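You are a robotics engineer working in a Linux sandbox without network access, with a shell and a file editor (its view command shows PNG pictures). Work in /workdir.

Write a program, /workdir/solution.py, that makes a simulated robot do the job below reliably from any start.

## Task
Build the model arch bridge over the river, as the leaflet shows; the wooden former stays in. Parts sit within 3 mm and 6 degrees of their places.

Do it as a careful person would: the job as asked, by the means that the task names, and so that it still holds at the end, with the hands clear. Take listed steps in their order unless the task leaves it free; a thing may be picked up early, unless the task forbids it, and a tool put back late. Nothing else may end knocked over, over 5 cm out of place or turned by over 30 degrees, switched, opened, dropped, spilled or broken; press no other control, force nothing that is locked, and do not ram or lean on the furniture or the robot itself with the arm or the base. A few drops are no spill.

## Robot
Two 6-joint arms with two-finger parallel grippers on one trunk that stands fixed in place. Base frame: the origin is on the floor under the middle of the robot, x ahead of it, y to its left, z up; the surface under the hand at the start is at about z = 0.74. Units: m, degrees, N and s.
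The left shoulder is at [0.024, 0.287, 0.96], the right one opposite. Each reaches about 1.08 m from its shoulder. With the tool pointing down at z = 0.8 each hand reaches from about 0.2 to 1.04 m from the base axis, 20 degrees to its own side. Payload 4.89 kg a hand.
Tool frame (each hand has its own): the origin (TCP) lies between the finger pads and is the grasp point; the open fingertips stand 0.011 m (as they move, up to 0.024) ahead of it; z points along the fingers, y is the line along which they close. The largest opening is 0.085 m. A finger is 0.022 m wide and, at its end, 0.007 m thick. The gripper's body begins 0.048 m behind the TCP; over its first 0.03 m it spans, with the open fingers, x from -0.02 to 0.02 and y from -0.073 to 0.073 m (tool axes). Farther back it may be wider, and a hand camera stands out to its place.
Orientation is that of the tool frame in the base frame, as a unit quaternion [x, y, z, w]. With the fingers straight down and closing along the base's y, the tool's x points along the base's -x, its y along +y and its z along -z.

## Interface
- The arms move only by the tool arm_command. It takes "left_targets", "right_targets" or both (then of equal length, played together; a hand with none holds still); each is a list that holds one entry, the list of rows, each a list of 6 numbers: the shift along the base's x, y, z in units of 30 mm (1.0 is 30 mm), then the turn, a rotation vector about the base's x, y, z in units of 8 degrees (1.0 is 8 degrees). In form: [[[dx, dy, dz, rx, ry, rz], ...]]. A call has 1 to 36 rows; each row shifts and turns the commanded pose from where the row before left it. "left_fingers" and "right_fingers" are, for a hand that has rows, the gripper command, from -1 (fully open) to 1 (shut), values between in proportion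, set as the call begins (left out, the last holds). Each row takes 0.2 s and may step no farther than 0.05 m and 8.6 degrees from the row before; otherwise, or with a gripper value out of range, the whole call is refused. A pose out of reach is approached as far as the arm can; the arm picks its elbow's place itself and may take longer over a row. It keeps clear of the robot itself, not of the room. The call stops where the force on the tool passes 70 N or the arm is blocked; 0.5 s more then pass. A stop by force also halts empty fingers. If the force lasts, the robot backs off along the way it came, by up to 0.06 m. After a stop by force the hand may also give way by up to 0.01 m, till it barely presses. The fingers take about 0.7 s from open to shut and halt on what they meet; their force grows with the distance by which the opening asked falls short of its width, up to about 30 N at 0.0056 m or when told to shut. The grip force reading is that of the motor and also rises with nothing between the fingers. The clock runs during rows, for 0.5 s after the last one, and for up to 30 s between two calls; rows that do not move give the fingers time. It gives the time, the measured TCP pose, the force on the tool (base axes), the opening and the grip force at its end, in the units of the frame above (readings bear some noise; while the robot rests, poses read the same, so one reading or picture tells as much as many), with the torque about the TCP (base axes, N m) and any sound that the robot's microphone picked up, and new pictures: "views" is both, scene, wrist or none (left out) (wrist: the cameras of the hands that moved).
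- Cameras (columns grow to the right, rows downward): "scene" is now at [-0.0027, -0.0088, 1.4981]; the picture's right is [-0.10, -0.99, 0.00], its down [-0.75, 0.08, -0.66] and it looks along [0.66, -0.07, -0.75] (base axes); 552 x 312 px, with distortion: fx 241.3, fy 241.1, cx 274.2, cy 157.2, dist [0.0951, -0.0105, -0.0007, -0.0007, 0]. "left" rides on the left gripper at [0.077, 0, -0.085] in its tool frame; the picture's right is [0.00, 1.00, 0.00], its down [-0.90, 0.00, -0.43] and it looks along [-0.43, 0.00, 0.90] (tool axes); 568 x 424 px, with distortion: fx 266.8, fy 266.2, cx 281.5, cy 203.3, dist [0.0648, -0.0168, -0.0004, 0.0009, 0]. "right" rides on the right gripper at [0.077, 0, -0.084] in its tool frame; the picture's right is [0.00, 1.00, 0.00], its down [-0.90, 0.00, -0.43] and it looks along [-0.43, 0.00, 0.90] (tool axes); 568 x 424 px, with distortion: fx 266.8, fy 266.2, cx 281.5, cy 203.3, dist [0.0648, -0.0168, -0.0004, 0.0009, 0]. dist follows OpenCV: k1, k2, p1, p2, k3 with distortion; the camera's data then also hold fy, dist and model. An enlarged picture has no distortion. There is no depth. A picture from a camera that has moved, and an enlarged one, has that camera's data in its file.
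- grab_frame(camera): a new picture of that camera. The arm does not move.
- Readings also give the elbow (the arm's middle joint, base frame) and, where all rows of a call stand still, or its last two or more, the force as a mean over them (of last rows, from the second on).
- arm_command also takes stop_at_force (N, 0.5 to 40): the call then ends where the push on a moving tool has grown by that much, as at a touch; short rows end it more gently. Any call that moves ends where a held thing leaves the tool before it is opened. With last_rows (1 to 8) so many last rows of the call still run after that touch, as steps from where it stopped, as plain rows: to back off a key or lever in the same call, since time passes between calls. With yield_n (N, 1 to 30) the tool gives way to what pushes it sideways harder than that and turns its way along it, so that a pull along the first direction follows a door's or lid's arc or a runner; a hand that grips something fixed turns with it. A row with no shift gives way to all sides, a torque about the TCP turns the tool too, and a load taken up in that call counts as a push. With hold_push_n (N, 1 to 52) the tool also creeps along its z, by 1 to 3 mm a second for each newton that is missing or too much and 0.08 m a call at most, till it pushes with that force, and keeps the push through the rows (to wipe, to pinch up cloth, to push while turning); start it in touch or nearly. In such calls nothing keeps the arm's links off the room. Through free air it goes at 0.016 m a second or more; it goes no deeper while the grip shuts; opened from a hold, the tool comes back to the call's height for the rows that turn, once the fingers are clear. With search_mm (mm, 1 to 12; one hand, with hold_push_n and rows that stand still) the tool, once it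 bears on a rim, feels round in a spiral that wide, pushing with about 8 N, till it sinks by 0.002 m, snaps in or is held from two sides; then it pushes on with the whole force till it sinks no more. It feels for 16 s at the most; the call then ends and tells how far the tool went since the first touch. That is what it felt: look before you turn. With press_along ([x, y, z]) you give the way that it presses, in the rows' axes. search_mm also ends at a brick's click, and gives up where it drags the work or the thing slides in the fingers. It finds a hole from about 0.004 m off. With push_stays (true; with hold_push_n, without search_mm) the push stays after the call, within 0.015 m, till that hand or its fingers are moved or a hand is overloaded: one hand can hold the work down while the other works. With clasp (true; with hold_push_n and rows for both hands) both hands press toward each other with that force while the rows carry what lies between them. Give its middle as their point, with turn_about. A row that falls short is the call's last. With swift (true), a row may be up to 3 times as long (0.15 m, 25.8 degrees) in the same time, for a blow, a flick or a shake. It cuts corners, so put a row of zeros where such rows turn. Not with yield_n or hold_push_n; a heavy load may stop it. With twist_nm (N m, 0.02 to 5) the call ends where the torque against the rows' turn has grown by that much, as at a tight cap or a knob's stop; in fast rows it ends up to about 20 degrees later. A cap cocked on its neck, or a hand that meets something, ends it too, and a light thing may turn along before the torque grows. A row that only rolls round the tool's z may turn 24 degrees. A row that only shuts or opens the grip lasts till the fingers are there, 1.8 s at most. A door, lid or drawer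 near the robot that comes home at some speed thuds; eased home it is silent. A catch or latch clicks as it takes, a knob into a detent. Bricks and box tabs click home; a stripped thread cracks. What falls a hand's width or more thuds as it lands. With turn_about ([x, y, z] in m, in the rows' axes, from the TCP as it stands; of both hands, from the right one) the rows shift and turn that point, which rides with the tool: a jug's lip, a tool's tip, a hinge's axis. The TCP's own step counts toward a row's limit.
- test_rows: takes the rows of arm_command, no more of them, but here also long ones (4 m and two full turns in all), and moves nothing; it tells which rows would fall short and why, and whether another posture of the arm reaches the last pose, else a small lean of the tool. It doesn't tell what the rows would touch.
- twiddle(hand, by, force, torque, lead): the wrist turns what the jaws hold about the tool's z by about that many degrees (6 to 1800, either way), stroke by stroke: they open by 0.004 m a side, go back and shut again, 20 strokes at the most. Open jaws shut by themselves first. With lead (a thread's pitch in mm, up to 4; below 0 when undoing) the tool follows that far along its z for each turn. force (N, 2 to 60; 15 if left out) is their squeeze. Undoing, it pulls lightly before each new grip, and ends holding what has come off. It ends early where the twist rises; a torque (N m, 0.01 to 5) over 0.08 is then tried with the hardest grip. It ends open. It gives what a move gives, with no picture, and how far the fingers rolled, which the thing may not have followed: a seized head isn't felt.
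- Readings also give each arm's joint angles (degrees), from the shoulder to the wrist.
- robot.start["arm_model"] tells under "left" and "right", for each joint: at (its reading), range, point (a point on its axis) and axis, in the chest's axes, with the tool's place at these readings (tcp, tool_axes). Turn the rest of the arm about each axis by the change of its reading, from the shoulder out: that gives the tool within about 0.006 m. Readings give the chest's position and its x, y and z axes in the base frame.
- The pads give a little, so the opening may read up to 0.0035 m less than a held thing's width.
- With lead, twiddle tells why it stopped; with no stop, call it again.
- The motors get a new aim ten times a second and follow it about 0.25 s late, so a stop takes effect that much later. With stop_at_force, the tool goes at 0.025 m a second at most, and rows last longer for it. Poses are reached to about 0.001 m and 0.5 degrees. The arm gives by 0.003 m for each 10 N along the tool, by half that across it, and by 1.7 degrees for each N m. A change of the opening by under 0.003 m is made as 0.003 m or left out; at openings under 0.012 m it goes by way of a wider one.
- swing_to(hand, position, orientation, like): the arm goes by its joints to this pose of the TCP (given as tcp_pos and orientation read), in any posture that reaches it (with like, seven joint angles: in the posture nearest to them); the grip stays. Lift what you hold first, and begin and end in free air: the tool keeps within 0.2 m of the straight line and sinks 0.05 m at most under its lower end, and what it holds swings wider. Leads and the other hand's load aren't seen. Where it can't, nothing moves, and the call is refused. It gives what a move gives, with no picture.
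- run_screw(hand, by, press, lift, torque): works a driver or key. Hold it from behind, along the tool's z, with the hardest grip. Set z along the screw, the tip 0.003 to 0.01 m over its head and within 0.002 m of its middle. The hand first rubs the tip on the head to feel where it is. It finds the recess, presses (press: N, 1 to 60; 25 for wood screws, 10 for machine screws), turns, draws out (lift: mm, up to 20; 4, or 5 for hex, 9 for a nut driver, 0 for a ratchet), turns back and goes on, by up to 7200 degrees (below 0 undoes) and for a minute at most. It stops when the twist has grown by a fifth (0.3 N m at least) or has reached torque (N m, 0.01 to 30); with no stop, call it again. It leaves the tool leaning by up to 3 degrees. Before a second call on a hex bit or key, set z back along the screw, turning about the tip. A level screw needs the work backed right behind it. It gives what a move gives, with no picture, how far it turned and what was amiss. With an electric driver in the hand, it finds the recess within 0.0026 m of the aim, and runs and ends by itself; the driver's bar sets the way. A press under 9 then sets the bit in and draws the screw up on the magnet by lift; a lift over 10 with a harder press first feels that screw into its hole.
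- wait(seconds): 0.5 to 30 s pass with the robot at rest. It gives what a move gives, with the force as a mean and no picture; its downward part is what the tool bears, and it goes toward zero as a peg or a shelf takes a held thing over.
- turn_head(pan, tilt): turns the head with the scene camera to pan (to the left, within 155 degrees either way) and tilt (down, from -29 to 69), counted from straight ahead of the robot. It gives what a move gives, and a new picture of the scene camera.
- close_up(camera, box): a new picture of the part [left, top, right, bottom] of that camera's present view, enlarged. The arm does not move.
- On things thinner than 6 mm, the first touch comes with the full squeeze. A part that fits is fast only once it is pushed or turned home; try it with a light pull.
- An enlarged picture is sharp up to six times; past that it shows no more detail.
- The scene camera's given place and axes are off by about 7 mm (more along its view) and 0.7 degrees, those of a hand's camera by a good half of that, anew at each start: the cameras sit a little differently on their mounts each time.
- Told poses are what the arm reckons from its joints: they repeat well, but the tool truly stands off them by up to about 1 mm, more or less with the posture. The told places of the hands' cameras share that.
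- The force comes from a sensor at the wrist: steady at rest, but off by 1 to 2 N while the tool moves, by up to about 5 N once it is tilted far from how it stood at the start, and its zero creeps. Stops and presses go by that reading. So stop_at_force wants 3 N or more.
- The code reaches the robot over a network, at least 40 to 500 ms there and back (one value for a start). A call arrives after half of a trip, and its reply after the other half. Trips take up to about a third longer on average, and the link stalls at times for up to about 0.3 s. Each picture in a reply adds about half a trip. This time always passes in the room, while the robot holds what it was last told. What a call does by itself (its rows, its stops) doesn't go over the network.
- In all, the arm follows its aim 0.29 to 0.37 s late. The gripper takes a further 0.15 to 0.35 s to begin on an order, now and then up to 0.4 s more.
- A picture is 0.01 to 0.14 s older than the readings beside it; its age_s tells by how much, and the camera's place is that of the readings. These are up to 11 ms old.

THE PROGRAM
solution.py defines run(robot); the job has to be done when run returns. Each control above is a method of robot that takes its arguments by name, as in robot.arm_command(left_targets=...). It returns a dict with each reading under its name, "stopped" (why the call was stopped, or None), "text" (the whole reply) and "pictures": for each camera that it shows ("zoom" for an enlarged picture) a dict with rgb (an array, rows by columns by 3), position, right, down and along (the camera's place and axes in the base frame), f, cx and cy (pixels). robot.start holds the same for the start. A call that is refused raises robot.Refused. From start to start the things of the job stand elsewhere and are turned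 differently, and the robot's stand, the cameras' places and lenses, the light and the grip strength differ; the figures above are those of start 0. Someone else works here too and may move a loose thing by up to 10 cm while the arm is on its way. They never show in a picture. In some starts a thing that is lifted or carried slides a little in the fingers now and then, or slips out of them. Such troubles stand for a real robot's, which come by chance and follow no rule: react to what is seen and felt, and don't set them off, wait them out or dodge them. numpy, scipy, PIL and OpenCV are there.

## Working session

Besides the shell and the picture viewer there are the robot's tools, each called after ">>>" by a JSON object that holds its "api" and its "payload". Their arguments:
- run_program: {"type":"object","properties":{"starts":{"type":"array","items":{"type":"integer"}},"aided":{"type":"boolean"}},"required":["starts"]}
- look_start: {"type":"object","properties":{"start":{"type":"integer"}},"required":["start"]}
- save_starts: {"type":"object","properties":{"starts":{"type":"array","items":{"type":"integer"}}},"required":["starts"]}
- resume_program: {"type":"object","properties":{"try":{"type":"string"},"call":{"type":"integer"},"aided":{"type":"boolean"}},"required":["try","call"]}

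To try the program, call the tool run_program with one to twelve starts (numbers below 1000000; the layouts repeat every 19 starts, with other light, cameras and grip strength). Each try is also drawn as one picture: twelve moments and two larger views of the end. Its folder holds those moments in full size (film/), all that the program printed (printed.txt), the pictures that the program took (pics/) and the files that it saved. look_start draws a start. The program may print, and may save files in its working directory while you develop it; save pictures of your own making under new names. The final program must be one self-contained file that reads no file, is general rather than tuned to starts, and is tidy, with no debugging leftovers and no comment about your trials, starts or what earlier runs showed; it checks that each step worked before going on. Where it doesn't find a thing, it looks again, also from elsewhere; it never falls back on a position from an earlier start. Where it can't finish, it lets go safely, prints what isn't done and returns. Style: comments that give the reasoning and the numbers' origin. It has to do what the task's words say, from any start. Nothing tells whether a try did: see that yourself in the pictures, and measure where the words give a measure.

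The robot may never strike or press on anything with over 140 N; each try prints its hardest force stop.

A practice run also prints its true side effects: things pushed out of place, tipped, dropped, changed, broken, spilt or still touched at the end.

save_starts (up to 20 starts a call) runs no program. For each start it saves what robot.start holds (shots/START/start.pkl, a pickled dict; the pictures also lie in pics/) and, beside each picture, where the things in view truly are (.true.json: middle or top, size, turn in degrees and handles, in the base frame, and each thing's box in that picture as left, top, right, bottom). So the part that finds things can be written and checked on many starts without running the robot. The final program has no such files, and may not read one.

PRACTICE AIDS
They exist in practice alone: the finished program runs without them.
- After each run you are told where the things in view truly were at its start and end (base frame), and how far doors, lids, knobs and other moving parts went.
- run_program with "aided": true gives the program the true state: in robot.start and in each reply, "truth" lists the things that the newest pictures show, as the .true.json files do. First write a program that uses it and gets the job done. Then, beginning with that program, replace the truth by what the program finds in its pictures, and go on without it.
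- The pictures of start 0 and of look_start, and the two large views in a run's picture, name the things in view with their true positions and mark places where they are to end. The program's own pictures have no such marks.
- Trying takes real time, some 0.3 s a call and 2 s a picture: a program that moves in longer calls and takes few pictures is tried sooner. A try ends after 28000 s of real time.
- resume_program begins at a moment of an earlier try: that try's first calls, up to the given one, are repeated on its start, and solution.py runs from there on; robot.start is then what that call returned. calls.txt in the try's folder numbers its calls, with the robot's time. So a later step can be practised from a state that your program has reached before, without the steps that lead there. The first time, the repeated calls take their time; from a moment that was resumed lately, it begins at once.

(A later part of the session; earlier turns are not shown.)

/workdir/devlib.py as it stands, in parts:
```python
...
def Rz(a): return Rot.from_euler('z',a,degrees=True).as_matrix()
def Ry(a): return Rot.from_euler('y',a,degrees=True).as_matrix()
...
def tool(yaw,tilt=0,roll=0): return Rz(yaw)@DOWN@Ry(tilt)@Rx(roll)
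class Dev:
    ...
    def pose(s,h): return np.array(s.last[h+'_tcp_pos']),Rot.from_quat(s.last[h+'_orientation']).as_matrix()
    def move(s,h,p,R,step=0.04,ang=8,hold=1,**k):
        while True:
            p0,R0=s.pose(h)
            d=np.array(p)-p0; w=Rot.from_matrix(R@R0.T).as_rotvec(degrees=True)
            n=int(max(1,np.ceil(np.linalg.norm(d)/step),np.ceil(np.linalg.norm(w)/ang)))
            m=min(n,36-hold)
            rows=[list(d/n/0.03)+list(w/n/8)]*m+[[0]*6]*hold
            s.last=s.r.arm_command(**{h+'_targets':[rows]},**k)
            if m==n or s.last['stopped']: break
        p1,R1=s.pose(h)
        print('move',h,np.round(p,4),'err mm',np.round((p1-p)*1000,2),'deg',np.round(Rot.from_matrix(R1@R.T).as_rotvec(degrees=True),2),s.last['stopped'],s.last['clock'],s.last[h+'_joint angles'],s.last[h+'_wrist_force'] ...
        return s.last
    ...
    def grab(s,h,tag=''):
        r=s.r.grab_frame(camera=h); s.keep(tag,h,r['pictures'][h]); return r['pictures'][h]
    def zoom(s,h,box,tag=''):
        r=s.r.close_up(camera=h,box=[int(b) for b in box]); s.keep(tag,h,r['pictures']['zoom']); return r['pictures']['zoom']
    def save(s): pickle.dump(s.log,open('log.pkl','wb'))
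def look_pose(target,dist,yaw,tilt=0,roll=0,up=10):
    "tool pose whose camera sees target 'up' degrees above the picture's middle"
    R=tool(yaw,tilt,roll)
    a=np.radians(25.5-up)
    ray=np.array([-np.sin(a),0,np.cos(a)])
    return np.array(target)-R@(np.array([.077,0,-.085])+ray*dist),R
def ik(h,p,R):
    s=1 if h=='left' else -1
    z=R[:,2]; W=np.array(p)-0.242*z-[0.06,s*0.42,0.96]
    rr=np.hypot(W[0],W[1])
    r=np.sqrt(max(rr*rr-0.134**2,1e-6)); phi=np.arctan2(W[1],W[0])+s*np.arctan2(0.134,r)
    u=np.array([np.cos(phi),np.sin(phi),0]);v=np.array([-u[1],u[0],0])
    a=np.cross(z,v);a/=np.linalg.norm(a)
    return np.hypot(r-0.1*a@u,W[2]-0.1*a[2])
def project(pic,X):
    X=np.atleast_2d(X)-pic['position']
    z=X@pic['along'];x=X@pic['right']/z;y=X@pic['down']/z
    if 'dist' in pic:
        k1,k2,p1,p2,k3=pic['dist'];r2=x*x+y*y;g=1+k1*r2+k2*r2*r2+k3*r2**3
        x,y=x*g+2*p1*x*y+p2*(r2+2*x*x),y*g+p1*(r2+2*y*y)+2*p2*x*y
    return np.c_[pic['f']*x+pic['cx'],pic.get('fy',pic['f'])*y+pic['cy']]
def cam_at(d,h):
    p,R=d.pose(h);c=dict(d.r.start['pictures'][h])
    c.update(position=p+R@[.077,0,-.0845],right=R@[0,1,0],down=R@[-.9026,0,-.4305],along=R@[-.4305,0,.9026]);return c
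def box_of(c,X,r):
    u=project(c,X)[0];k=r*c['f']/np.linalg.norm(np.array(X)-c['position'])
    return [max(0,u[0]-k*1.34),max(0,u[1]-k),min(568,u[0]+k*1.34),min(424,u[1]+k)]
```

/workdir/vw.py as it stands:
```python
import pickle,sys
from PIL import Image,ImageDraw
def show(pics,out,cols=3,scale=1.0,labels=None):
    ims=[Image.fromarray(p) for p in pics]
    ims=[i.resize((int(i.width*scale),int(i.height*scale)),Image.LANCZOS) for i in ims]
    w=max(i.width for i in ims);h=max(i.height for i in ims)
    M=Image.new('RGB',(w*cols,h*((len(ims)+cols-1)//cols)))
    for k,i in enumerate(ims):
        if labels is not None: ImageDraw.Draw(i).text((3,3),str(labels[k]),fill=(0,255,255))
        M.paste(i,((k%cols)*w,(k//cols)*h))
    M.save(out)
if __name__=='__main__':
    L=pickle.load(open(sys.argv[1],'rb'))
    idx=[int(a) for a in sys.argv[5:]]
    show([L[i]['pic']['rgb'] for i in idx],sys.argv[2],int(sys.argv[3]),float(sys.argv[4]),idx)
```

```bash
cd /workdir; head -52 runs/006_start0/printed.txt | cut -c1-170; python3 vw.py runs/006_start0/log.pkl v/a.png 4 0.68 0 3 7 9 10 11 12 13 14 15 16
```

```text
move left [0.45 0.55 1.05] err mm [-0.8 -0.8  0.7] deg [ 0.   -0.11  0.  ] None 3.1 [-37.5, -13.1, 0.0, 115.1, 102.1, 89.9, -37.5] [1.1, -0.5, -0.4] 0.0853
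move right [ 0.6  -0.1   0.92] err mm [-0.4  0.6 -0.7] deg [-0.08  0.08  0.16] None 6.7 [18.4, 23.5, 0.0, 95.1, 118.5, 90.0, -71.8] [0.3, -0.5, 0.2] 0.0853
[0, 0, 0, 0, 0, 0] -> [ 0.1 -0.1  0.2] [0. 0. 0.] [599.7 -99.5 919.5] 7.8 0.0853
[0, 0, 0, 0, 0, 0] -> [-0.1  0.   0. ] [0. 0. 0.] [599.6 -99.5 919.5] 9.0 0.0853
[0, 0, 0, 0, 0, 0] -> [0. 0. 0.] [0. 0. 0.] [599.6 -99.5 919.5] 10.1 0.0853
[0.3, 0, 0, 0, 0, 0] -> [ 0.7 -0.2 -0.1] [0. 0. 0.] [600.3 -99.7 919.4] 11.3 0.0853
[0.3, 0, 0, 0, 0, 0] -> [0.  0.1 0.1] [0. 0. 0.] [600.3 -99.6 919.5] 12.4 0.0853
[0.3, 0, 0, 0, 0, 0] -> [0. 0. 0.] [0. 0. 0.] [600.3 -99.6 919.5] 13.6 0.0853
[-0.3, 0, 0, 0, 0, 0] -> [-0.1  0.   0. ] [0. 0. 0.] [600.2 -99.6 919.5] 14.7 0.0853
[-0.3, 0, 0, 0, 0, 0] -> [0.1 0.  0. ] [0. 0. 0.] [600.3 -99.6 919.5] 15.8 0.0853
[0, 0.5, 0, 0, 0, 0] -> [0. 0. 0.] [0. 0. 0.] [600.3 -99.6 919.5] 17.0 0.0853
[0, 0.5, 0, 0, 0, 0] -> [-0.1  1.   0.1] [0. 0. 0.] [600.2 -98.6 919.6] 18.1 0.0853
[0, -0.5, 0, 0, 0, 0] -> [0.  0.  0.1] [0. 0. 0.] [600.2 -98.6 919.7] 19.3 0.0853
[0, 0, -1, 0, 0, 0] -> [ 0.1 -0.6 -1.2] [0. 0. 0.] [600.3 -99.2 918.5] 20.4 0.0853
[0, 0, -1, 0, 0, 0] -> [-0.4 -0.1 -0.7] [0. 0. 0.] [599.9 -99.3 917.8] 21.7 0.0853
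[0, 0, -5, 0, 0, 0] -> [ 0.3 -0.1 -5.1] [0. 0. 0.] [600.2 -99.4 912.7] 22.9 0.0853
[0, 0, 5, 0, 0, 0] -> [-0.3  0.1  5. ] [0. 0. 0.] [599.9 -99.3 917.7] 24.0 0.0853
[2, 2, 0, 0, 0, 0] -> [2.3 2.  0.3] [0. 0. 0.] [602.2 -97.3 918. ] 25.2 0.0853
[-2, -2, 0, 0, 0, 0] -> [-1.8 -2.  -0.5] [0. 0. 0.] [600.4 -99.3 917.5] 26.3 0.0853
[0, 0, 0, 0.3, 0, 0] -> [ 0.  -0.1  0.1] [ 0.57 -0.08 -0.  ] [600.4 -99.4 917.6] 27.5 0.0853
[0, 0, 0, 0, 0.3, 0] -> [-0.1  0.   0. ] [0. 0. 0.] [600.3 -99.4 917.6] 28.6 0.0853
[0, 0, 0, 0, 0, 0.3] -> [0. 0. 0.] [0. 0. 0.] [600.3 -99.4 917.6] 29.8 0.0853
[0, 0, 0, 0, 0, 0.3] -> [0.1 0.  0. ] [-0.    0.48  0.49] [600.4 -99.4 917.6] 30.9 0.0853
[0, 0, 0, 0, 0, -0.6] -> [0. 0. 0.] [-0.    0.   -0.49] [600.4 -99.4 917.6] 32.1 0.0853
[0, 0, -10, 0, 0, 0] -> [ 0.   0.2 -9.5] [0. 0. 0.] [600.4 -99.2 908.1] 35.0 0.0853
[0, 0, 10, 0, 0, 0] -> [-0.4  0.1  9.5] [0. 0. 0.] [600.  -99.1 917.6] 38.0 0.0853
[0, 0, -10, 0, 0, 0] -> [  0.5   0.3 -10.3] [0. 0. 0.] [600.5 -98.8 907.3] 40.9 0.0853
[0, 0, 10, 0, 0, 0] -> [-0.6 -0.3 10. ] [0. 0. 0.] [599.9 -99.1 917.3] 43.9 0.0853
[0, 0, -10, 0, 0, 0] -> [ 0.4  0.2 -9.5] [0. 0. 0.] [600.3 -98.9 907.8] 46.8 0.0853
[0, 0, 10, 0, 0, 0] -> [-0.2  0.   9.4] [0. 0. 0.] [600.1 -98.9 917.2] 49.8 0.0853
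move right [ 0.42 -0.15  0.86] err mm [ 0.7 -0.5  0.1] deg [ 0.11  0.34 -0.23] None 53.3 [19.3, 7.4, 0.0, 127.9, 135.1, 89.8, 19.5] [0.4, 0.0, 0.4] 0.0853
[0, 0, 0, 0, 0, 0] -> [0.1 0.1 0.1] [ 0.   -0.    0.11] [ 420.8 -150.4  860.2] 55.2 0.0853
[0, 0, 0, 0, 0, 0] -> [0. 0. 0.] [0. 0. 0.] [ 420.8 -150.4  860.2] 58.0 0.0644
[0, 0, 0, 0, 0, 0] -> [0. 0. 0.] [0. 0. 0.] [ 420.8 -150.4  860.2] 60.5 0.0513
[0, 0, 0, 0, 0, 0] -> [0. 0. 0.] [0. 0. 0.] [ 420.8 -150.4  860.2] 63.1 0.0423
[0, 0, 0, 0, 0, 0] -> [0. 0. 0.] [0. 0. 0.] [ 420.8 -150.4  860.2] 65.5 0.0304
[0, 0, 0, 0, 0, 0] -> [ 0.   0.  -0.1] [0. 0. 0.] [ 420.8 -150.4  860.1] 68.0 0.0171
[0, 0, 0, 0, 0, 0] -> [0.  0.  0.1] [0. 0. 0.] [ 420.8 -150.4  860.2] 70.3 0.0084
[0, 0, 0, 0, 0, 0] -> [0. 0. 0.] [0. 0. 0.] [ 420.8 -150.4  860.2] 72.8 0.0
[0, 0, 0, 0, 0, 0] -> [0. 0. 0.] [0. 0. 0.] [ 420.8 -150.4  860.2] 75.9 0.0853
move right [0.4729 0.1229 0.87  ] err mm [-1.1 -0.1  0. ] deg [-0.14 -0.08 -0.12] None 78.4 [41.5, 33.3, 0.0, 87.9, 121.1, 90.1, 69.5] [-0.2, -0.7, 0.0] 0.0641
move right [0.4729 0.1229 0.78  ] err mm [ 0.8 -0.5 -0.5] deg [-0.14 -0.08 -0.12] None 80.9 [41.4, 40.6, 0.0, 91.1, 131.7, 90.1, 69.3] [0.4, -0.5, 0.5] 0.0641
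move right [0.4729 0.1229 0.78  ] err mm [-0.3 -0.4 -0.2] deg [-0.14 -0.08  0.36] None 82.1 [41.4, 40.5, 0.0, 91.2, 131.7, 90.1, 68.9] [0.3, 0.1, 0.6] 0.0641
 82.1 [472.6 122.5 779.8] [0.238, 0.971, -0.001, 0.001] [0.3, 0.1, 0.6] [-0.02, 0.02, -0.01] 0.0641 0.0 None
[0, 0, 0, 0, 0, 0] -> [ 0.  -0.1  0.1] [0. 0. 0.] [472.6 122.4 779.9] 85.0 0.0435
shut 85.0 [472.6 122.4 779.9] [0.238, 0.971, -0.001, 0.001] [0.5, -0.2, 0.8] [0.06, 0.03, -0.01] 0.0435 29.1 None
move right [0.4729 0.1229 0.87  ] err mm [-0.5  0.3  0.2] deg [ 0.08  0.33 -0.12] None 87.5 [41.4, 33.4, 0.0, 87.7, 120.8, 89.7, 69.3] [0.6, -0.1, -1.4] 0.0435
up 87.5 [472.4 123.2 870.2] [0.242, 0.97, 0.0, -0.003] [0.6, -0.1, -1.4] [0.0, 0.07, -0.01] 0.0435 29.9 None
move right [ 0.7056 -0.1102  0.8735] err mm [-0.7  -0.35  0.1 ] deg [0.24 0.08 0.  ] None 91.6 [14.7, 37.1, 0.0, 80.8, 117.8, 89.7, -75.3] [-0.3, -0.1, -1.2] 0.0435
move right [ 0.7056 -0.1102  0.7985] err mm [ 0.   -0.25 -0.1 ] deg [0.24 0.08 0.  ] None 93.9 [14.7, 42.6, 0.0, 83.8, 126.3, 89.7, -75.2] [-0.2, -0.3, -0.7] 0.0435
move right [ 0.7056 -0.1102  0.7985] err mm [ 0.3   0.75 -0.1 ] deg [-0.32  0.16  0.  ] None 95.1 [15.0, 42.7, 0.0, 83.4, 125.9, 90.2, -75.0] [0.0, -0.3, -0.8] 0.0435
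 95.1 [ 705.9 -109.5  798.4] [-0.707, 0.707, -0.001, -0.003] [0.0, -0.3, -0.8] [0.03, -0.02, 0.01] 0.0435 29.6 None
```

View /workdir/v/a.png

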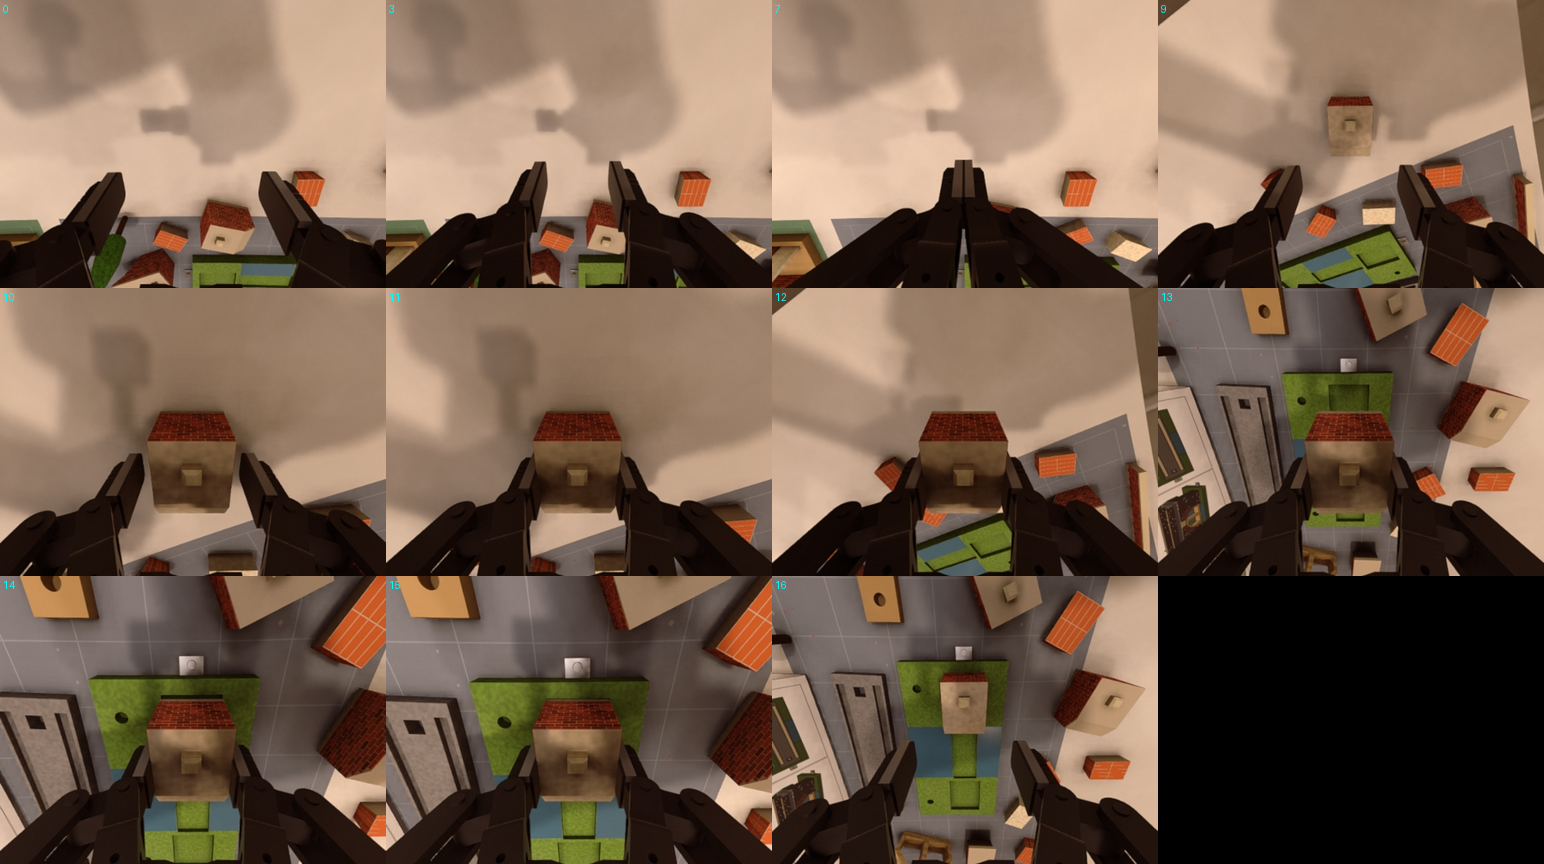

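```bash
cd /workdir; cat > body.py <<'EOF'
def T(R=np.eye(3),p=(0,0,0)):
    M=np.eye(4);M[:3,:3]=R;M[:3,3]=p;return M
def st(d,h,tag=''):
    l=d.last;print(tag,np.round(np.array(l[h+'_tcp_pos'])*1000,1),l[h+'_wrist_force'],l[h+'_torque'],l[h+'_opening'],(l['stopped'] or '')[:20])
PARK=dict(left=[.45,.5,1.05],right=[.45,-.5,1.05])
def run(robot):
    d=Dev(robot)
    import builtins
    BASE=T(Rz(90),(.7056,-.03025,.74))
    def go(h,M,**k): return d.move(h,M[:3,3],M[:3,:3],**k)
    def up(M,z): return T(p=(0,0,z))@M
    def rel(h,v,n=1,hold=1,**k):
        d.last=robot.arm_command(**{h+'_targets':[[list(np.array(v)/30/n)+[0,0,0]]*n+[[0]*6]*hold]},**k)
    def fing(h,w): rel(h,[0,0,0],hold=3,**{h+'_fingers':float(np.clip(1-w/42.6,-1,1))})
    def job(tag,h,pose,gz,w,place,flip=0,show=False,gx=0,depth=8):
        o='left' if h=='right' else 'right'
        P=T(Rz(pose[2]),(pose[0]/1000,pose[1]/1000,.74));G=T(tool(180*flip),(gx/1000,0,gz/1000))
        d.move(h,[*(P@G)[:2,3]*.5+[.25,0],.95],tool(0),**{h+'_fingers':float(np.clip(1-(w+16)/42.6,-1,1))})
        go(h,up(P@G,.1));d.grab(h,tag+'pre')
        go(h,P@G,step=.012);fing(h,0);st(d,h,tag+' shut');d.grab(h,tag+'shut');z0=d.pose(h)[0][2]-(P@G)[2,3]
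        go(h,up(P@G,.17),step=.015)
        if show:
            s=1 if h=='left' else -1
            X=np.array([.5,s*.03,.98]);p,R=look_pose(X,.24,s*90,-66,up=16)
            d.move(h,X+[0,0,gz/1000-.005],tool(0));d.move(o,p,R)
            d.zoom(o,box_of(cam_at(d,o),X,.04),tag+'side')
            d.move(h,X+[0,0,gz/1000-.005]+[0,-s*.07*(tag in('deck','para')),0]*np.array([1,-1,1]),tool(-s*90*-1))
            d.zoom(o,box_of(cam_at(d,o),X,.04),tag+'end')
            d.move(h,X+[0,0,.01],tool(0,0,-s*50*-1));d.zoom(o,box_of(cam_at(d,o),X,.06),tag+'tilt')
            d.move(o,PARK[o],tool(0))
        Q=BASE@T(place[0],np.array(place[1])/1000)@G
        d.move(h,[*Q[:2,3]*.5+[.25,0],.97],tool(0))
        go(h,up(Q,.1));go(h,up(Q,(depth+4)/1000),step=.012);go(h,up(Q,(depth+4)/1000));d.grab(h,tag+'over');st(d,h,'over')
        rel(h,[0,0,-depth-4-3],n=depth*2+14,hold=1,stop_at_force=12);st(d,h,'down');print(tag,'RESULT off mm',np.round((d.pose(h)[0]-Q[:3,3]-[0,0,z0])*1000,1))
        fing(h,w+12);d.grab(h,tag+'rel')
        go(h,Q@T(p=(0,0,-.07)),step=.012);d.grab(h,tag+'after');go(h,up(Q@T(p=(0,0,-.07)),.06))
        d.move(h,PARK[h],tool(0));d.save()
    for h in PARK:d.move(h,PARK[h],tool(0))
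    zc=14.13;r=56.47
    def arch(a): return Ry(a),(r*np.sin(np.radians(a)),0,zc+r*np.cos(np.radians(a)))
    job('abut','left',(472.9,122.9,152.1),40,44,(Rz(0),(80,0,8)),1,True)
    job('abut','right',(565,-105,-105),40,44,(Rz(180),(-80,0,8)),1)
    job('form','left',(780.1,179.4,-20.1),58,32,(Rz(0),(0,0,11)),0,True)
    job('seg','left',(592,194,162-180),28,43,arch(48),0)
    job('seg','right',(601,-184,153-180),28,43,(arch(-48)[0]@Rz(180),arch(-48)[1]),0)
    job('seg','left',(594,7,33),28,43,arch(24),0)
    job('seg','right',(511.2,-5.2,-88.2),28,43,(arch(-24)[0]@Rz(180),arch(-24)[1]),0)
    job('key','left',(617.2,92,-24.4),28,46,arch(0),0)
    job('span','left',(680,181,87),38,43,(Rz(0),(68,0,52)),0,True,gx=8)
    job('span','right',(678.1,-230.3,114.75),38,43,(Rz(180),(-68,0,52)),1,gx=8)
    job('deck','right',(830,-26.1,-92.54),23,55,(Rz(0),(0,0,88.5)),1,True,depth=10)
    job('para','right',(788.6,-353.6,-10.7),32,9,(Rz(0),(0,-20,96)),0,True)
    job('para','left',(744,270,-6),32,9,(Rz(180),(0,20,96)),0)
    job('tree','right',(571,-252.1,0),68,30,(Rz(-90),(-92,-54,4)),0,True,depth=10)
EOF
cat devlib.py body.py > solution.py; sed -i "s/        print('move',h/        if s.last['stopped'] or np.linalg.norm(p1-p)>.003: print('move',h/" solution.py devlib.py
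```

```text
(no output)
```

```bash
cd /workdir; python3 - <<'EOF'
s=open('body.py').read()
a=s.index("            X=np.array([.5,s*.03");b=s.index("            d.move(o,PARK[o]")
s=s[:a]+"""            X=np.array([.62,s*.05,1.0]);p,R=look_pose(X,.25,s*45,-78,up=16);e=Rz(s*45)[:,0];Z=np.array([0,0,gz/1000-.005])
            d.move(h,X+Z,tool(-s*45));d.move(o,p,R)
            d.zoom(o,box_of(cam_at(d,o),X,.04),tag+'side')
            d.move(h,X+[0,0,.015],tool(-s*45,0,s*35));d.zoom(o,box_of(cam_at(d,o),X,.06),tag+'tilt')
            d.move(h,X+Z+e*.09*(tag in('deck','para')),tool(-s*45))
            d.move(h,X+Z+e*.09*(tag in('deck','para')),tool(-s*135))
            d.zoom(o,box_of(cam_at(d,o),X,.03),tag+'end')
"""+s[b:]
open('body.py','w').write(s)
from devlib import *
for s,h,o in((1,'left','right'),(-1,'right','left')):
    X=np.array([.62,s*.05,1.0]);p,R=look_pose(X,.25,s*45,-78,up=16);print(p,ik(o,p,R),ik(h,X,tool(-s*45,0,s*35)),tool(-s*45,0,s*35)[:,2])
EOF
cat devlib.py body.py > solution.py
```

```text
[ 0.51350243 -0.05649757  1.06854972] 0.3017408747519311 0.6651996571422877 [-0.40557979 -0.40557979 -0.81915204]
[0.51350243 0.05649757 1.06854972] 0.3017408747519311 0.6651996571422877 [-0.40557979  0.40557979 -0.81915204]
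```

>>> {"api": "run_program", "payload": {"starts": [0]}}

```text
start 0: the program ran to its end; ended at 685 s after 322 calls; force stops 0; side effects: none; picture: runs/007_start0/film.png
truly, at the start (base frame, m): brick abutment middle [0.473, 0.123, 0.765], turned 152.0 degrees; curved brick spandrel middle [0.68, 0.181, 0.763], turned 87.0 degrees; brick abutment middle [0.565, -0.105, 0.765], turned -105.0 degrees; curved brick spandrel middle [0.678, -0.23, 0.763], turned 115.0 degrees; wooden arch former middle [0.78, 0.179, 0.77], turned -20.0 degrees; brick arch segment middle [0.594, 0.007, 0.749], turned 33.0 degrees; brick arch segment middle [0.601, -0.184, 0.749], turned 153.0 degrees; brick arch segment middle [0.511, -0.005, 0.749], turned -88.0 degrees; brick arch segment middle [0.592, 0.194, 0.749], turned 162.0 degrees; keystone middle [0.617, 0.092, 0.749], turned -25.0 degrees; road deck middle [0.83, -0.026, 0.746], turned -93.0 degrees; parapet wall middle [0.744, 0.27, 0.751], turned -6.0 degrees; parapet wall middle [0.789, -0.354, 0.751], turned -11.0 degrees; model poplar tree middle [0.89, -0.173, 0.791], turned 177.0 degrees; model poplar tree middle [0.571, -0.252, 0.791], turned 131.0 degrees; plastered partition middle [0.611, -0.433, 0.79], turned -90.0 degrees
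truly, at the end (base frame, m): brick abutment middle [0.705, 0.05, 0.773], turned 90.0 degrees; curved brick spandrel middle [0.705, 0.037, 0.815], turned 90.0 degrees; brick abutment middle [0.705, -0.11, 0.773], turned -90.0 degrees; curved brick spandrel middle [0.705, -0.099, 0.815], turned -90.0 degrees; wooden arch former middle [0.705, -0.03, 0.78], turned 90.0 degrees; brick arch segment middle [0.547, 0.06, 0.749], turned 32.0 degrees; brick arch segment middle [0.706, -0.079, 0.797], turned 90.0 degrees; brick arch segment middle [0.706, -0.057, 0.813], turned -90.0 degrees; brick arch segment middle [0.705, 0.018, 0.797], turned -90.0 degrees; keystone middle [0.705, -0.03, 0.819], turned 90.0 degrees; road deck middle [0.705, -0.031, 0.834], turned 90.0 degrees; parapet wall middle [0.685, -0.032, 0.846], turned -90.0 degrees; parapet wall middle [0.728, -0.032, 0.847], turned 90.0 degrees; model poplar tree middle [0.89, -0.173, 0.791], turned 177.0 degrees; model poplar tree middle [0.829, -0.123, 0.754], turned 86.0 degrees; plastered partition middle [0.611, -0.433, 0.79], turned -90.0 degrees
0, 0.1, 0.4] [-0.03, -0.04, -0.01] 0.0432 
over [705.5 -64.8 843.5] [0.2, 0.2, 0.8] [-0.08, 0.01, 0.03] 0.0432 
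down [705.6 -64.7 829.9] [0.2, -0.1, 3.6] [-0.02, 0.04, 0.03] 0.0432 
seg RESULT off mm [ 0.  -0.1 -1. ]
key shut [617.8  92.2 768. ] [0.8, -1.5, 1.1] [0.22, 0.1, 0.01] 0.0461 
over [705.7 -30.4 850.7] [0.3, -0.8, 0.5] [0.11, 0.03, 0.0] 0.0461 
down [705.5 -30.4 837.6] [0.0, -0.1, 5.0] [0.13, 0.12, 0.02] 0.0461 
key RESULT off mm [-0.1 -0.2 -1. ]
span shut [680.1 189.2 778.4] [0.7, -0.3, 0.8] [0.06, 0.09, 0.0] 0.0435 
over [705.9  45.5 841.8] [0.5, -0.8, -0.2] [0.11, 0.06, 0.01] 0.0432 
down [705.5  45.3 830.2] [-0.4, 0.4, 7.1] [0.09, 0.11, 0.01] 0.0432 
span RESULT off mm [-0.1 -0.5 -0.2]
move left [0.7056 0.0458 0.9   ] err mm [-0.2   0.95 -2.9 ] deg [0.08 0.41 0.16] None 424.0 [19.7, 39.7, 0.0, 72.3, 111.7, 90.0, 109.9] [0.5, -0.5, -0.4] 0.0548
span shut [ 674.9 -223.2  778.4] [0.3, 0.0, 0.3] [0.02, 0.02, -0.01] 0.0432 
over [ 705.2 -106.6  842. ] [0.3, 0.0, -0.7] [0.0, 0.04, -0.02] 0.0432 
down [ 705.3 -106.3  830.5] [-1.1, -0.6, 6.8] [-0.07, 0.01, -0.01] 0.0432 
span RESULT off mm [-0.3 -0.   0.1]
move right [ 0.7056 -0.1062  0.9   ] err mm [ 0.1  -0.25 -3.2 ] deg [-0.   -0.16 -0.16] None 465.1 [15.1, 35.9, 0.0, 79.0, 115.0, 90.0, -74.7] [0.0, -0.2, -0.3] 0.0548
deck shut [829.5 -26.3 763.8] [0.1, -0.2, 0.4] [0.02, -0.02, -0.03] 0.0548 
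over [705.3 -30.1 865.5] [0.1, 0.0, -1.0] [0.01, -0.01, -0.01] 0.0548 
down [705.6 -30.3 851.8] [-0.9, -0.6, 6.8] [-0.02, 0.18, 0.0] 0.0548 
deck RESULT off mm [ 0.  -0.1 -0.5]
move right [ 0.7056 -0.0302  0.9215] err mm [-0.5  -0.15 -3.5 ] deg [-0.24  0.08  0.16] None 526.0 [20.9, 39.7, 0.0, 69.2, 108.7, 90.1, 110.8] [0.3, 0.0, -0.2] 0.0676
para shut [ 788.6 -353.7  772. ] [0.2, 0.7, 0.7] [-0.11, -0.01, -0.01] 0.0084 
over [725.4 -30.8 879.6] [0.2, 0.3, -0.1] [-0.05, 0.01, -0.02] 0.0084 
down [725.8 -30.5 867.3] [-0.9, -0.4, 6.9] [-0.01, 0.05, 0.0] 0.0084 
para RESULT off mm [ 0.2 -0.2 -0.7]
para shut [743.8 270.4 772.5] [0.6, -0.2, 0.9] [0.05, 0.05, 0.0] 0.0084 
over [685.8 -30.7 879.8] [-0.7, -0.8, 0.7] [0.12, -0.09, 0.01] 0.0084 
down [685.9 -30.5 867.8] [0.1, -0.2, 5.1] [0.18, 0.08, 0.02] 0.0084 
para RESULT off mm [ 0.3 -0.3 -0.7]
tree shut [ 570.8 -251.9  808. ] [0.3, -0.1, 0.8] [-0.01, 0.01, 0.01] 0.0296 
over [ 759.2 -122.3  826. ] [0.0, -0.1, 0.3] [0.01, -0.02, -0.01] 0.0296 
down [ 759.7 -122.   821.4] [0.3, 0.0, 1.7] [-0.02, -0.01, 0.0] 0.0296 stopped in row 22 (r
tree RESULT off mm [0.1 0.3 9.4]
```

```bash
cd /workdir; grep -v '^over' runs/007_start0/printed.txt | head -32 | cut -c1-150; python3 -c "
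import pickle
print([(i,e['tag']) for i,e in enumerate(pickle.load(open('runs/007_start0/log.pkl','rb'))) if e['tag'][-3:] in ('ide','ilt','end','ver')])"
python3 - <<'EOF'
import pickle
from vw import show
L=pickle.load(open('/workdir/runs/007_start0/log.pkl','rb'))
I=[i for i,e in enumerate(L) if e['tag'][-3:] in ('ide','ilt','end')]
show([L[i]['pic']['rgb'][::-1,::-1].copy() for i in I],'v/a.png',3,.62,[L[i]['tag'] for i in I])
EOF
```

```text
abut shut [472.8 123.2 779.2] [0.5, 0.1, -0.1] [-0.03, 0.06, 0.01] 0.0432 
down [706.   50.5 787.6] [-0.9, 4.3, 4.9] [-0.12, -0.03, 0.06] 0.0432 
abut RESULT off mm [0.4 0.8 0.4]
abut shut [ 564.7 -104.6  779.9] [-0.3, 0.4, 0.3] [-0.04, -0.02, -0.01] 0.0432 
down [ 705.2 -109.8  788. ] [0.6, 3.5, 5.0] [-0.06, 0.11, 0.01] 0.0432 
abut RESULT off mm [-0.4  0.5  0.1]
form shut [780.2 179.4 798.6] [-0.6, -0.1, 0.6] [0.01, -0.1, 0.01] 0.0319 
down [705.8 -30.7 808.7] [-0.2, -0.4, 4.5] [0.29, 0.03, 0.01] 0.0319 
form RESULT off mm [ 0.2 -0.5 -0.9]
seg shut [592.6 194.6 768.4] [0.0, -0.2, 0.8] [0.05, 0.0, 0.01] 0.0432 
down [705.9  32.3 810.6] [-1.4, 0.2, 7.9] [-0.24, 0.02, 0.13] 0.0432 
seg RESULT off mm [ 0.3 -0.2 -0.5]
move left [0.7056 0.0845 0.8575] err mm [-0.5   0.16 -3.19] deg [ 0.31 -0.08  0.21] None 199.2 [2.0, 39.5, 0.0, 95.1, 136.9, 42.3, 93.2] [-0.1, 2.1, -
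seg shut [ 601.1 -184.3  768.3] [-0.1, -0.3, 0.0] [0.05, -0.02, 0.0] 0.0432 
down [705.7 -92.8 810.5] [-0.5, 2.9, 8.0] [-0.01, 0.11, -0.07] 0.0432 
seg RESULT off mm [ 0.1  0.2 -0.5]
move right [ 0.7056 -0.145   0.8575] err mm [-0.3   0.14 -3.09] deg [-0.09  0.15  0.07] None 238.2 [-3.4, 37.4, 0.0, 96.8, 130.3, 42.2, 84.8] [0.0, 0.
seg shut [593.5   6.8 767.8] [0.3, -1.3, 1.0] [0.18, 0.05, 0.01] 0.0 
down [705.6   4.3 828.7] [0.4, 1.3, 1.7] [-0.06, 0.07, -0.01] 0.0 
seg RESULT off mm [ 0.   0.2 -2.4]
seg shut [511.3  -5.6 767.6] [0.0, 0.1, 0.4] [-0.03, -0.04, -0.01] 0.0432 
down [705.6 -64.7 829.9] [0.2, -0.1, 3.6] [-0.02, 0.04, 0.03] 0.0432 
seg RESULT off mm [ 0.  -0.1 -1. ]
key shut [617.8  92.2 768. ] [0.8, -1.5, 1.1] [0.22, 0.1, 0.01] 0.0461 
down [705.5 -30.4 837.6] [0.0, -0.1, 5.0] [0.13, 0.12, 0.02] 0.0461 
key RESULT off mm [-0.1 -0.2 -1. ]
span shut [680.1 189.2 778.4] [0.7, -0.3, 0.8] [0.06, 0.09, 0.0] 0.0435 
down [705.5  45.3 830.2] [-0.4, 0.4, 7.1] [0.09, 0.11, 0.01] 0.0432 
span RESULT off mm [-0.1 -0.5 -0.2]
move left [0.7056 0.0458 0.9   ] err mm [-0.2   0.95 -2.9 ] deg [0.08 0.41 0.16] None 424.0 [19.7, 39.7, 0.0, 72.3, 111.7, 90.0, 109.9] [0.5, -0.5, -0
span shut [ 674.9 -223.2  778.4] [0.3, 0.0, 0.3] [0.02, 0.02, -0.01] 0.0432 
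down [ 705.3 -106.3  830.5] [-1.1, -0.6, 6.8] [-0.07, 0.01, -0.01] 0.0432 
[(2, 'abutside'), (3, 'abuttilt'), (4, 'abutend'), (5, 'abutover'), (10, 'abutover'), (15, 'formside'), (16, 'formtilt'), (17, 'formend'), (18, 'formover'), (23, 'segover'), (28, 'segover'), (33, 'segover'), (38, 'segover'), (43, 'keyover'), (48, 'spanside'), (49, 'spantilt'), (50, 'spanend'), (51, 'spanover'), (56, 'spanover'), (61, 'deckside'), (62, 'decktilt'), (63, 'deckend'), (64, 'deckover'), (69, 'paraside'), (70, 'paratilt'), (71, 'paraend'), (72, 'paraover'), (77, 'paraover'), (82, 'treeside'), (83, 'treetilt'), (84, 'treeend'), (85, 'treeover')]
```

View /workdir/v/a.png

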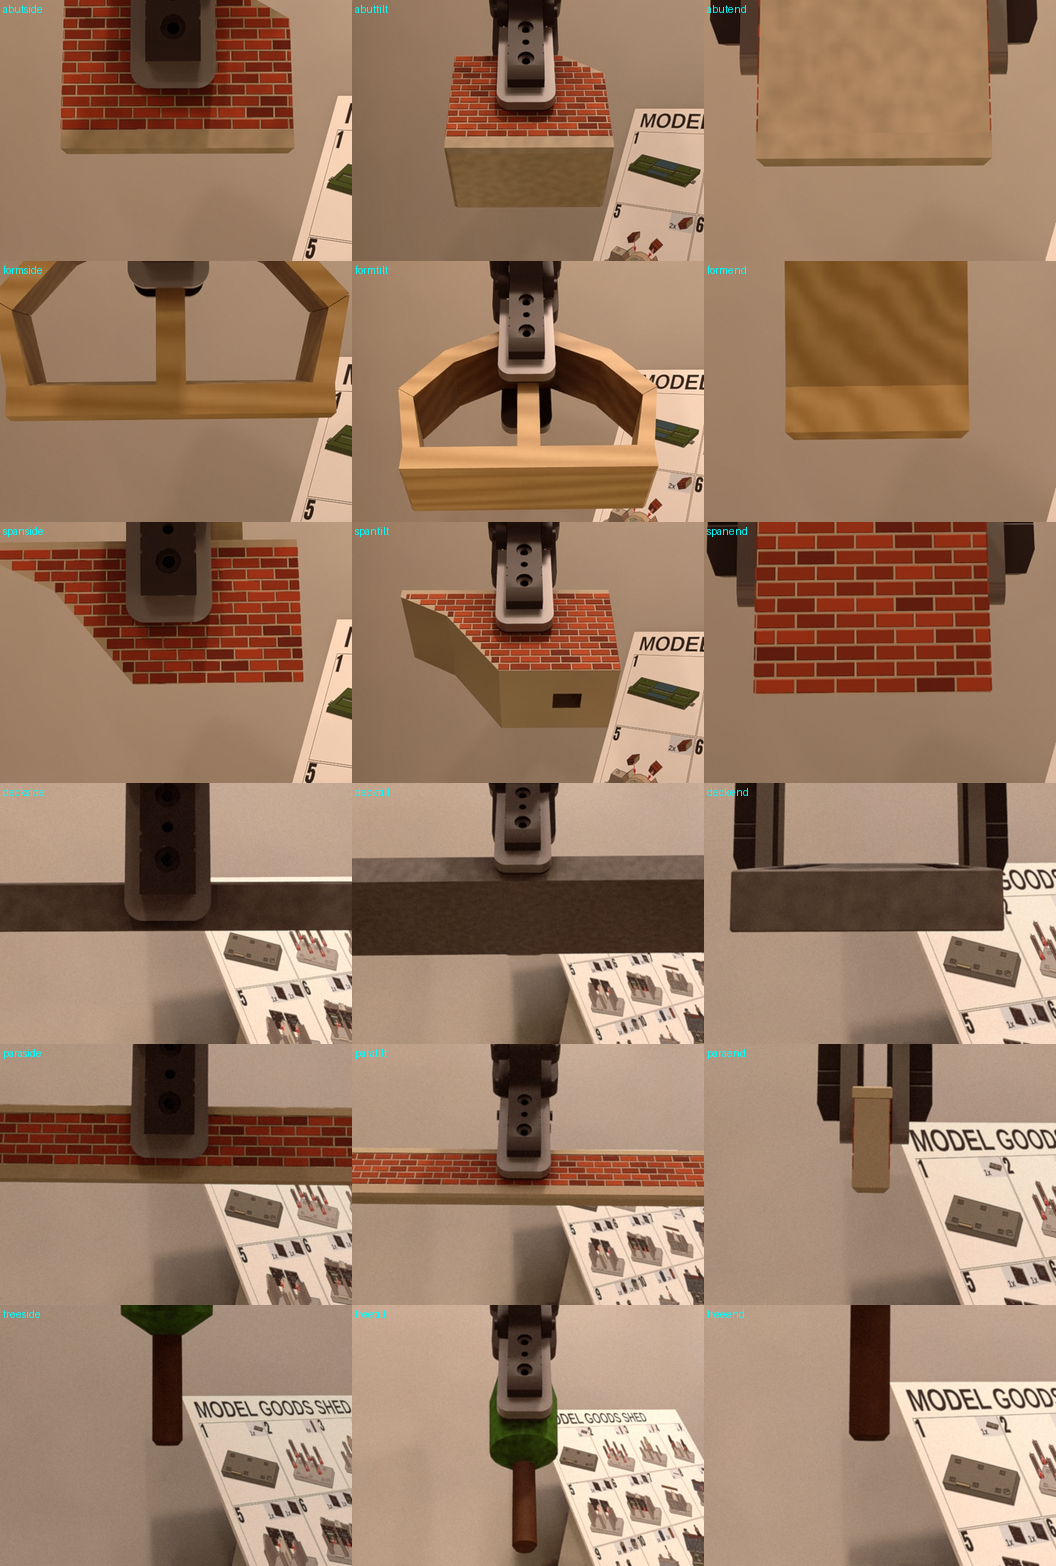

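```bash
cd /workdir
python3 vw.py runs/007_start0/log.pkl v/a.png 4 0.68 18 23 38 43 51 64 72 77 80 81 85 86
```

```text
(no output)
```

View /workdir/v/a.png

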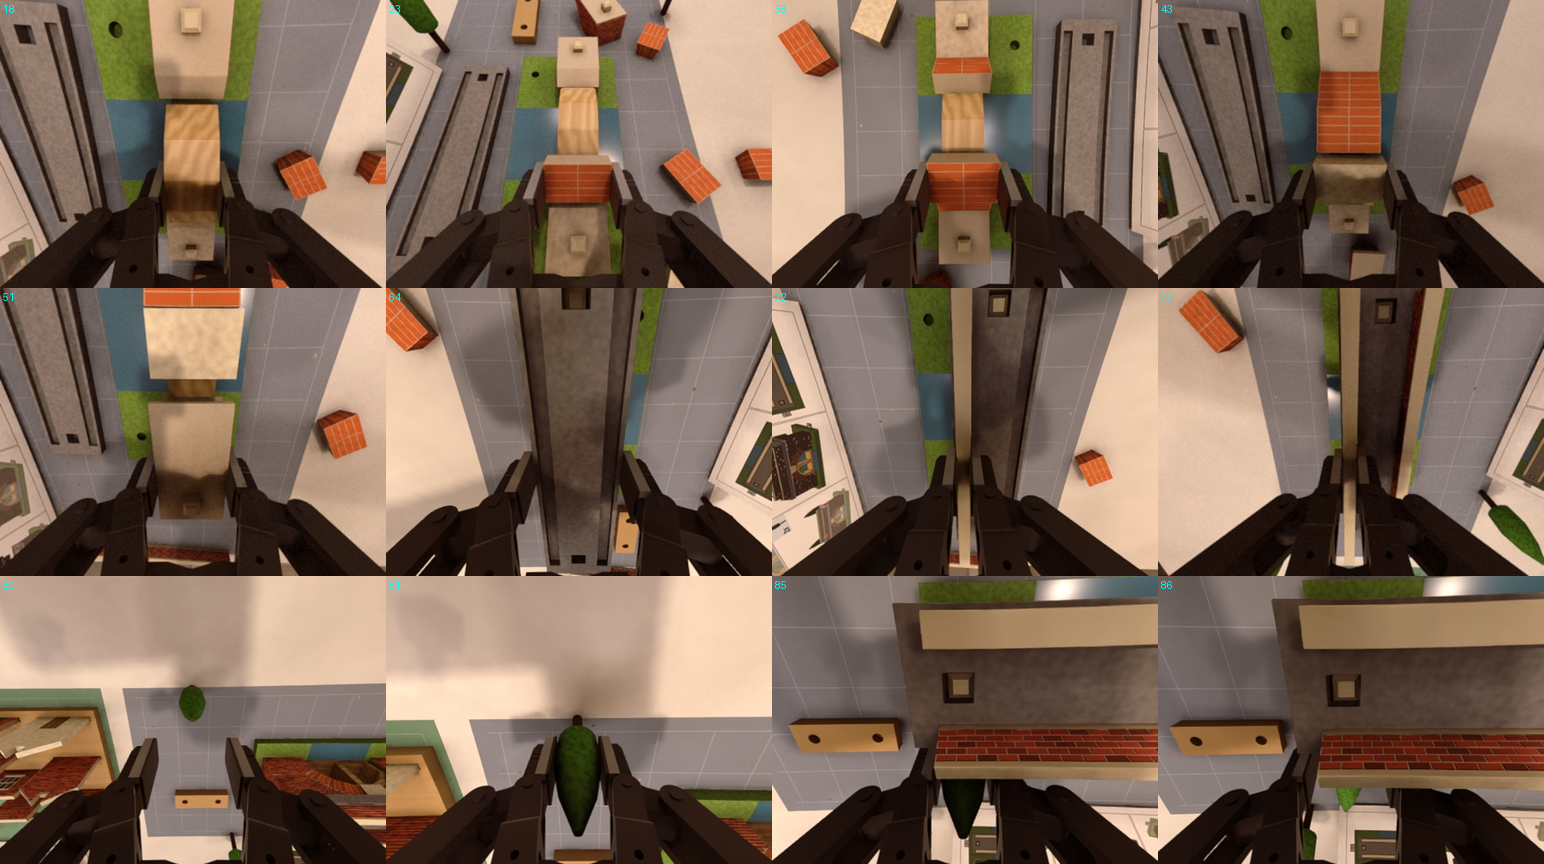

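```bash
cd /workdir; python3 vw.py runs/007_start0/log.pkl v/a.png 3 0.9 85 86 87 73 74 79;  python3 -c "
from PIL import Image
im=Image.open('runs/007_start0/film.png');print(im.size);im.crop((0,600,1280,1000)).save('v/b.png')"
```

```text
(1280, 1000)
```

View /workdir/v/a.png

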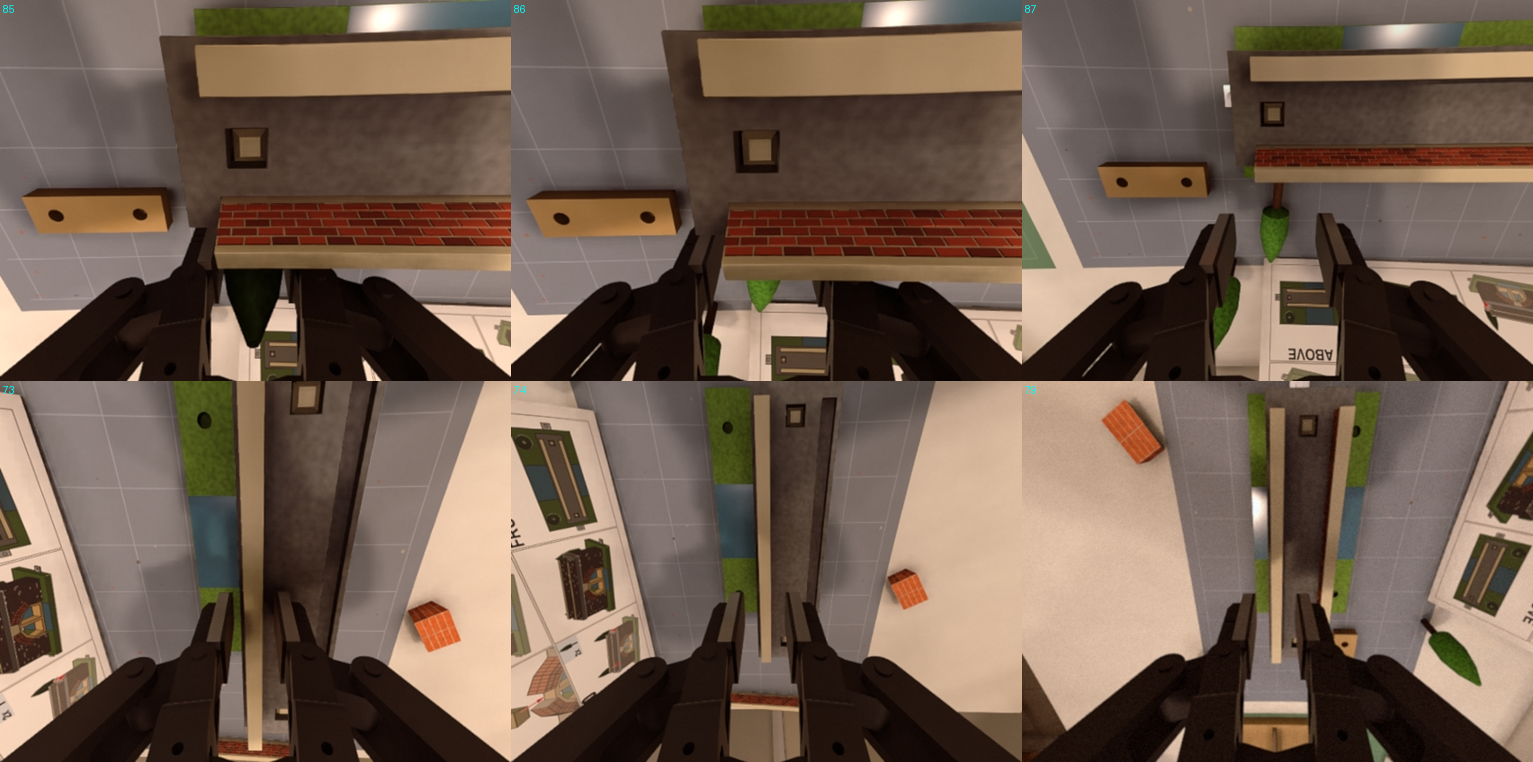

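View /workdir/v/b.png

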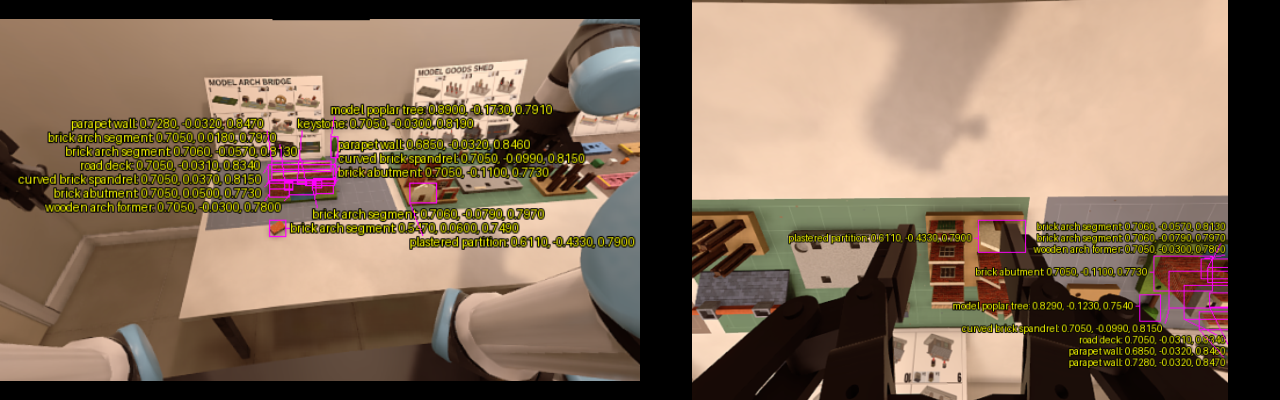

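```bash
cd /workdir
cat > body.py <<'EOF'
def run(robot):
    d=Dev(robot)
    d.move('left',[0.40,0.58,1.08],tool(0));d.move('right',[0.40,-0.58,1.08],tool(0))
    c=d.grab('scene','raw')
    P=np.array([[x,y,z] for x in(.38,1.08) for y in(-.5,.5) for z in(.74,.85)])
    u=project(c,P);lo=np.maximum(u.min(0),0);hi=np.minimum(u.max(0),[551,311])
    xs=np.linspace(lo[0],hi[0],4);ys=np.linspace(lo[1],hi[1],3)
    for i in range(3):
        for j in range(2): d.zoom('scene',[xs[i]-1,ys[j]-1,xs[i+1]+2,ys[j+1]+2],'tile')
    d.save()
EOF
cat devlib.py body.py > solution.py
```

```text
(no output)
```

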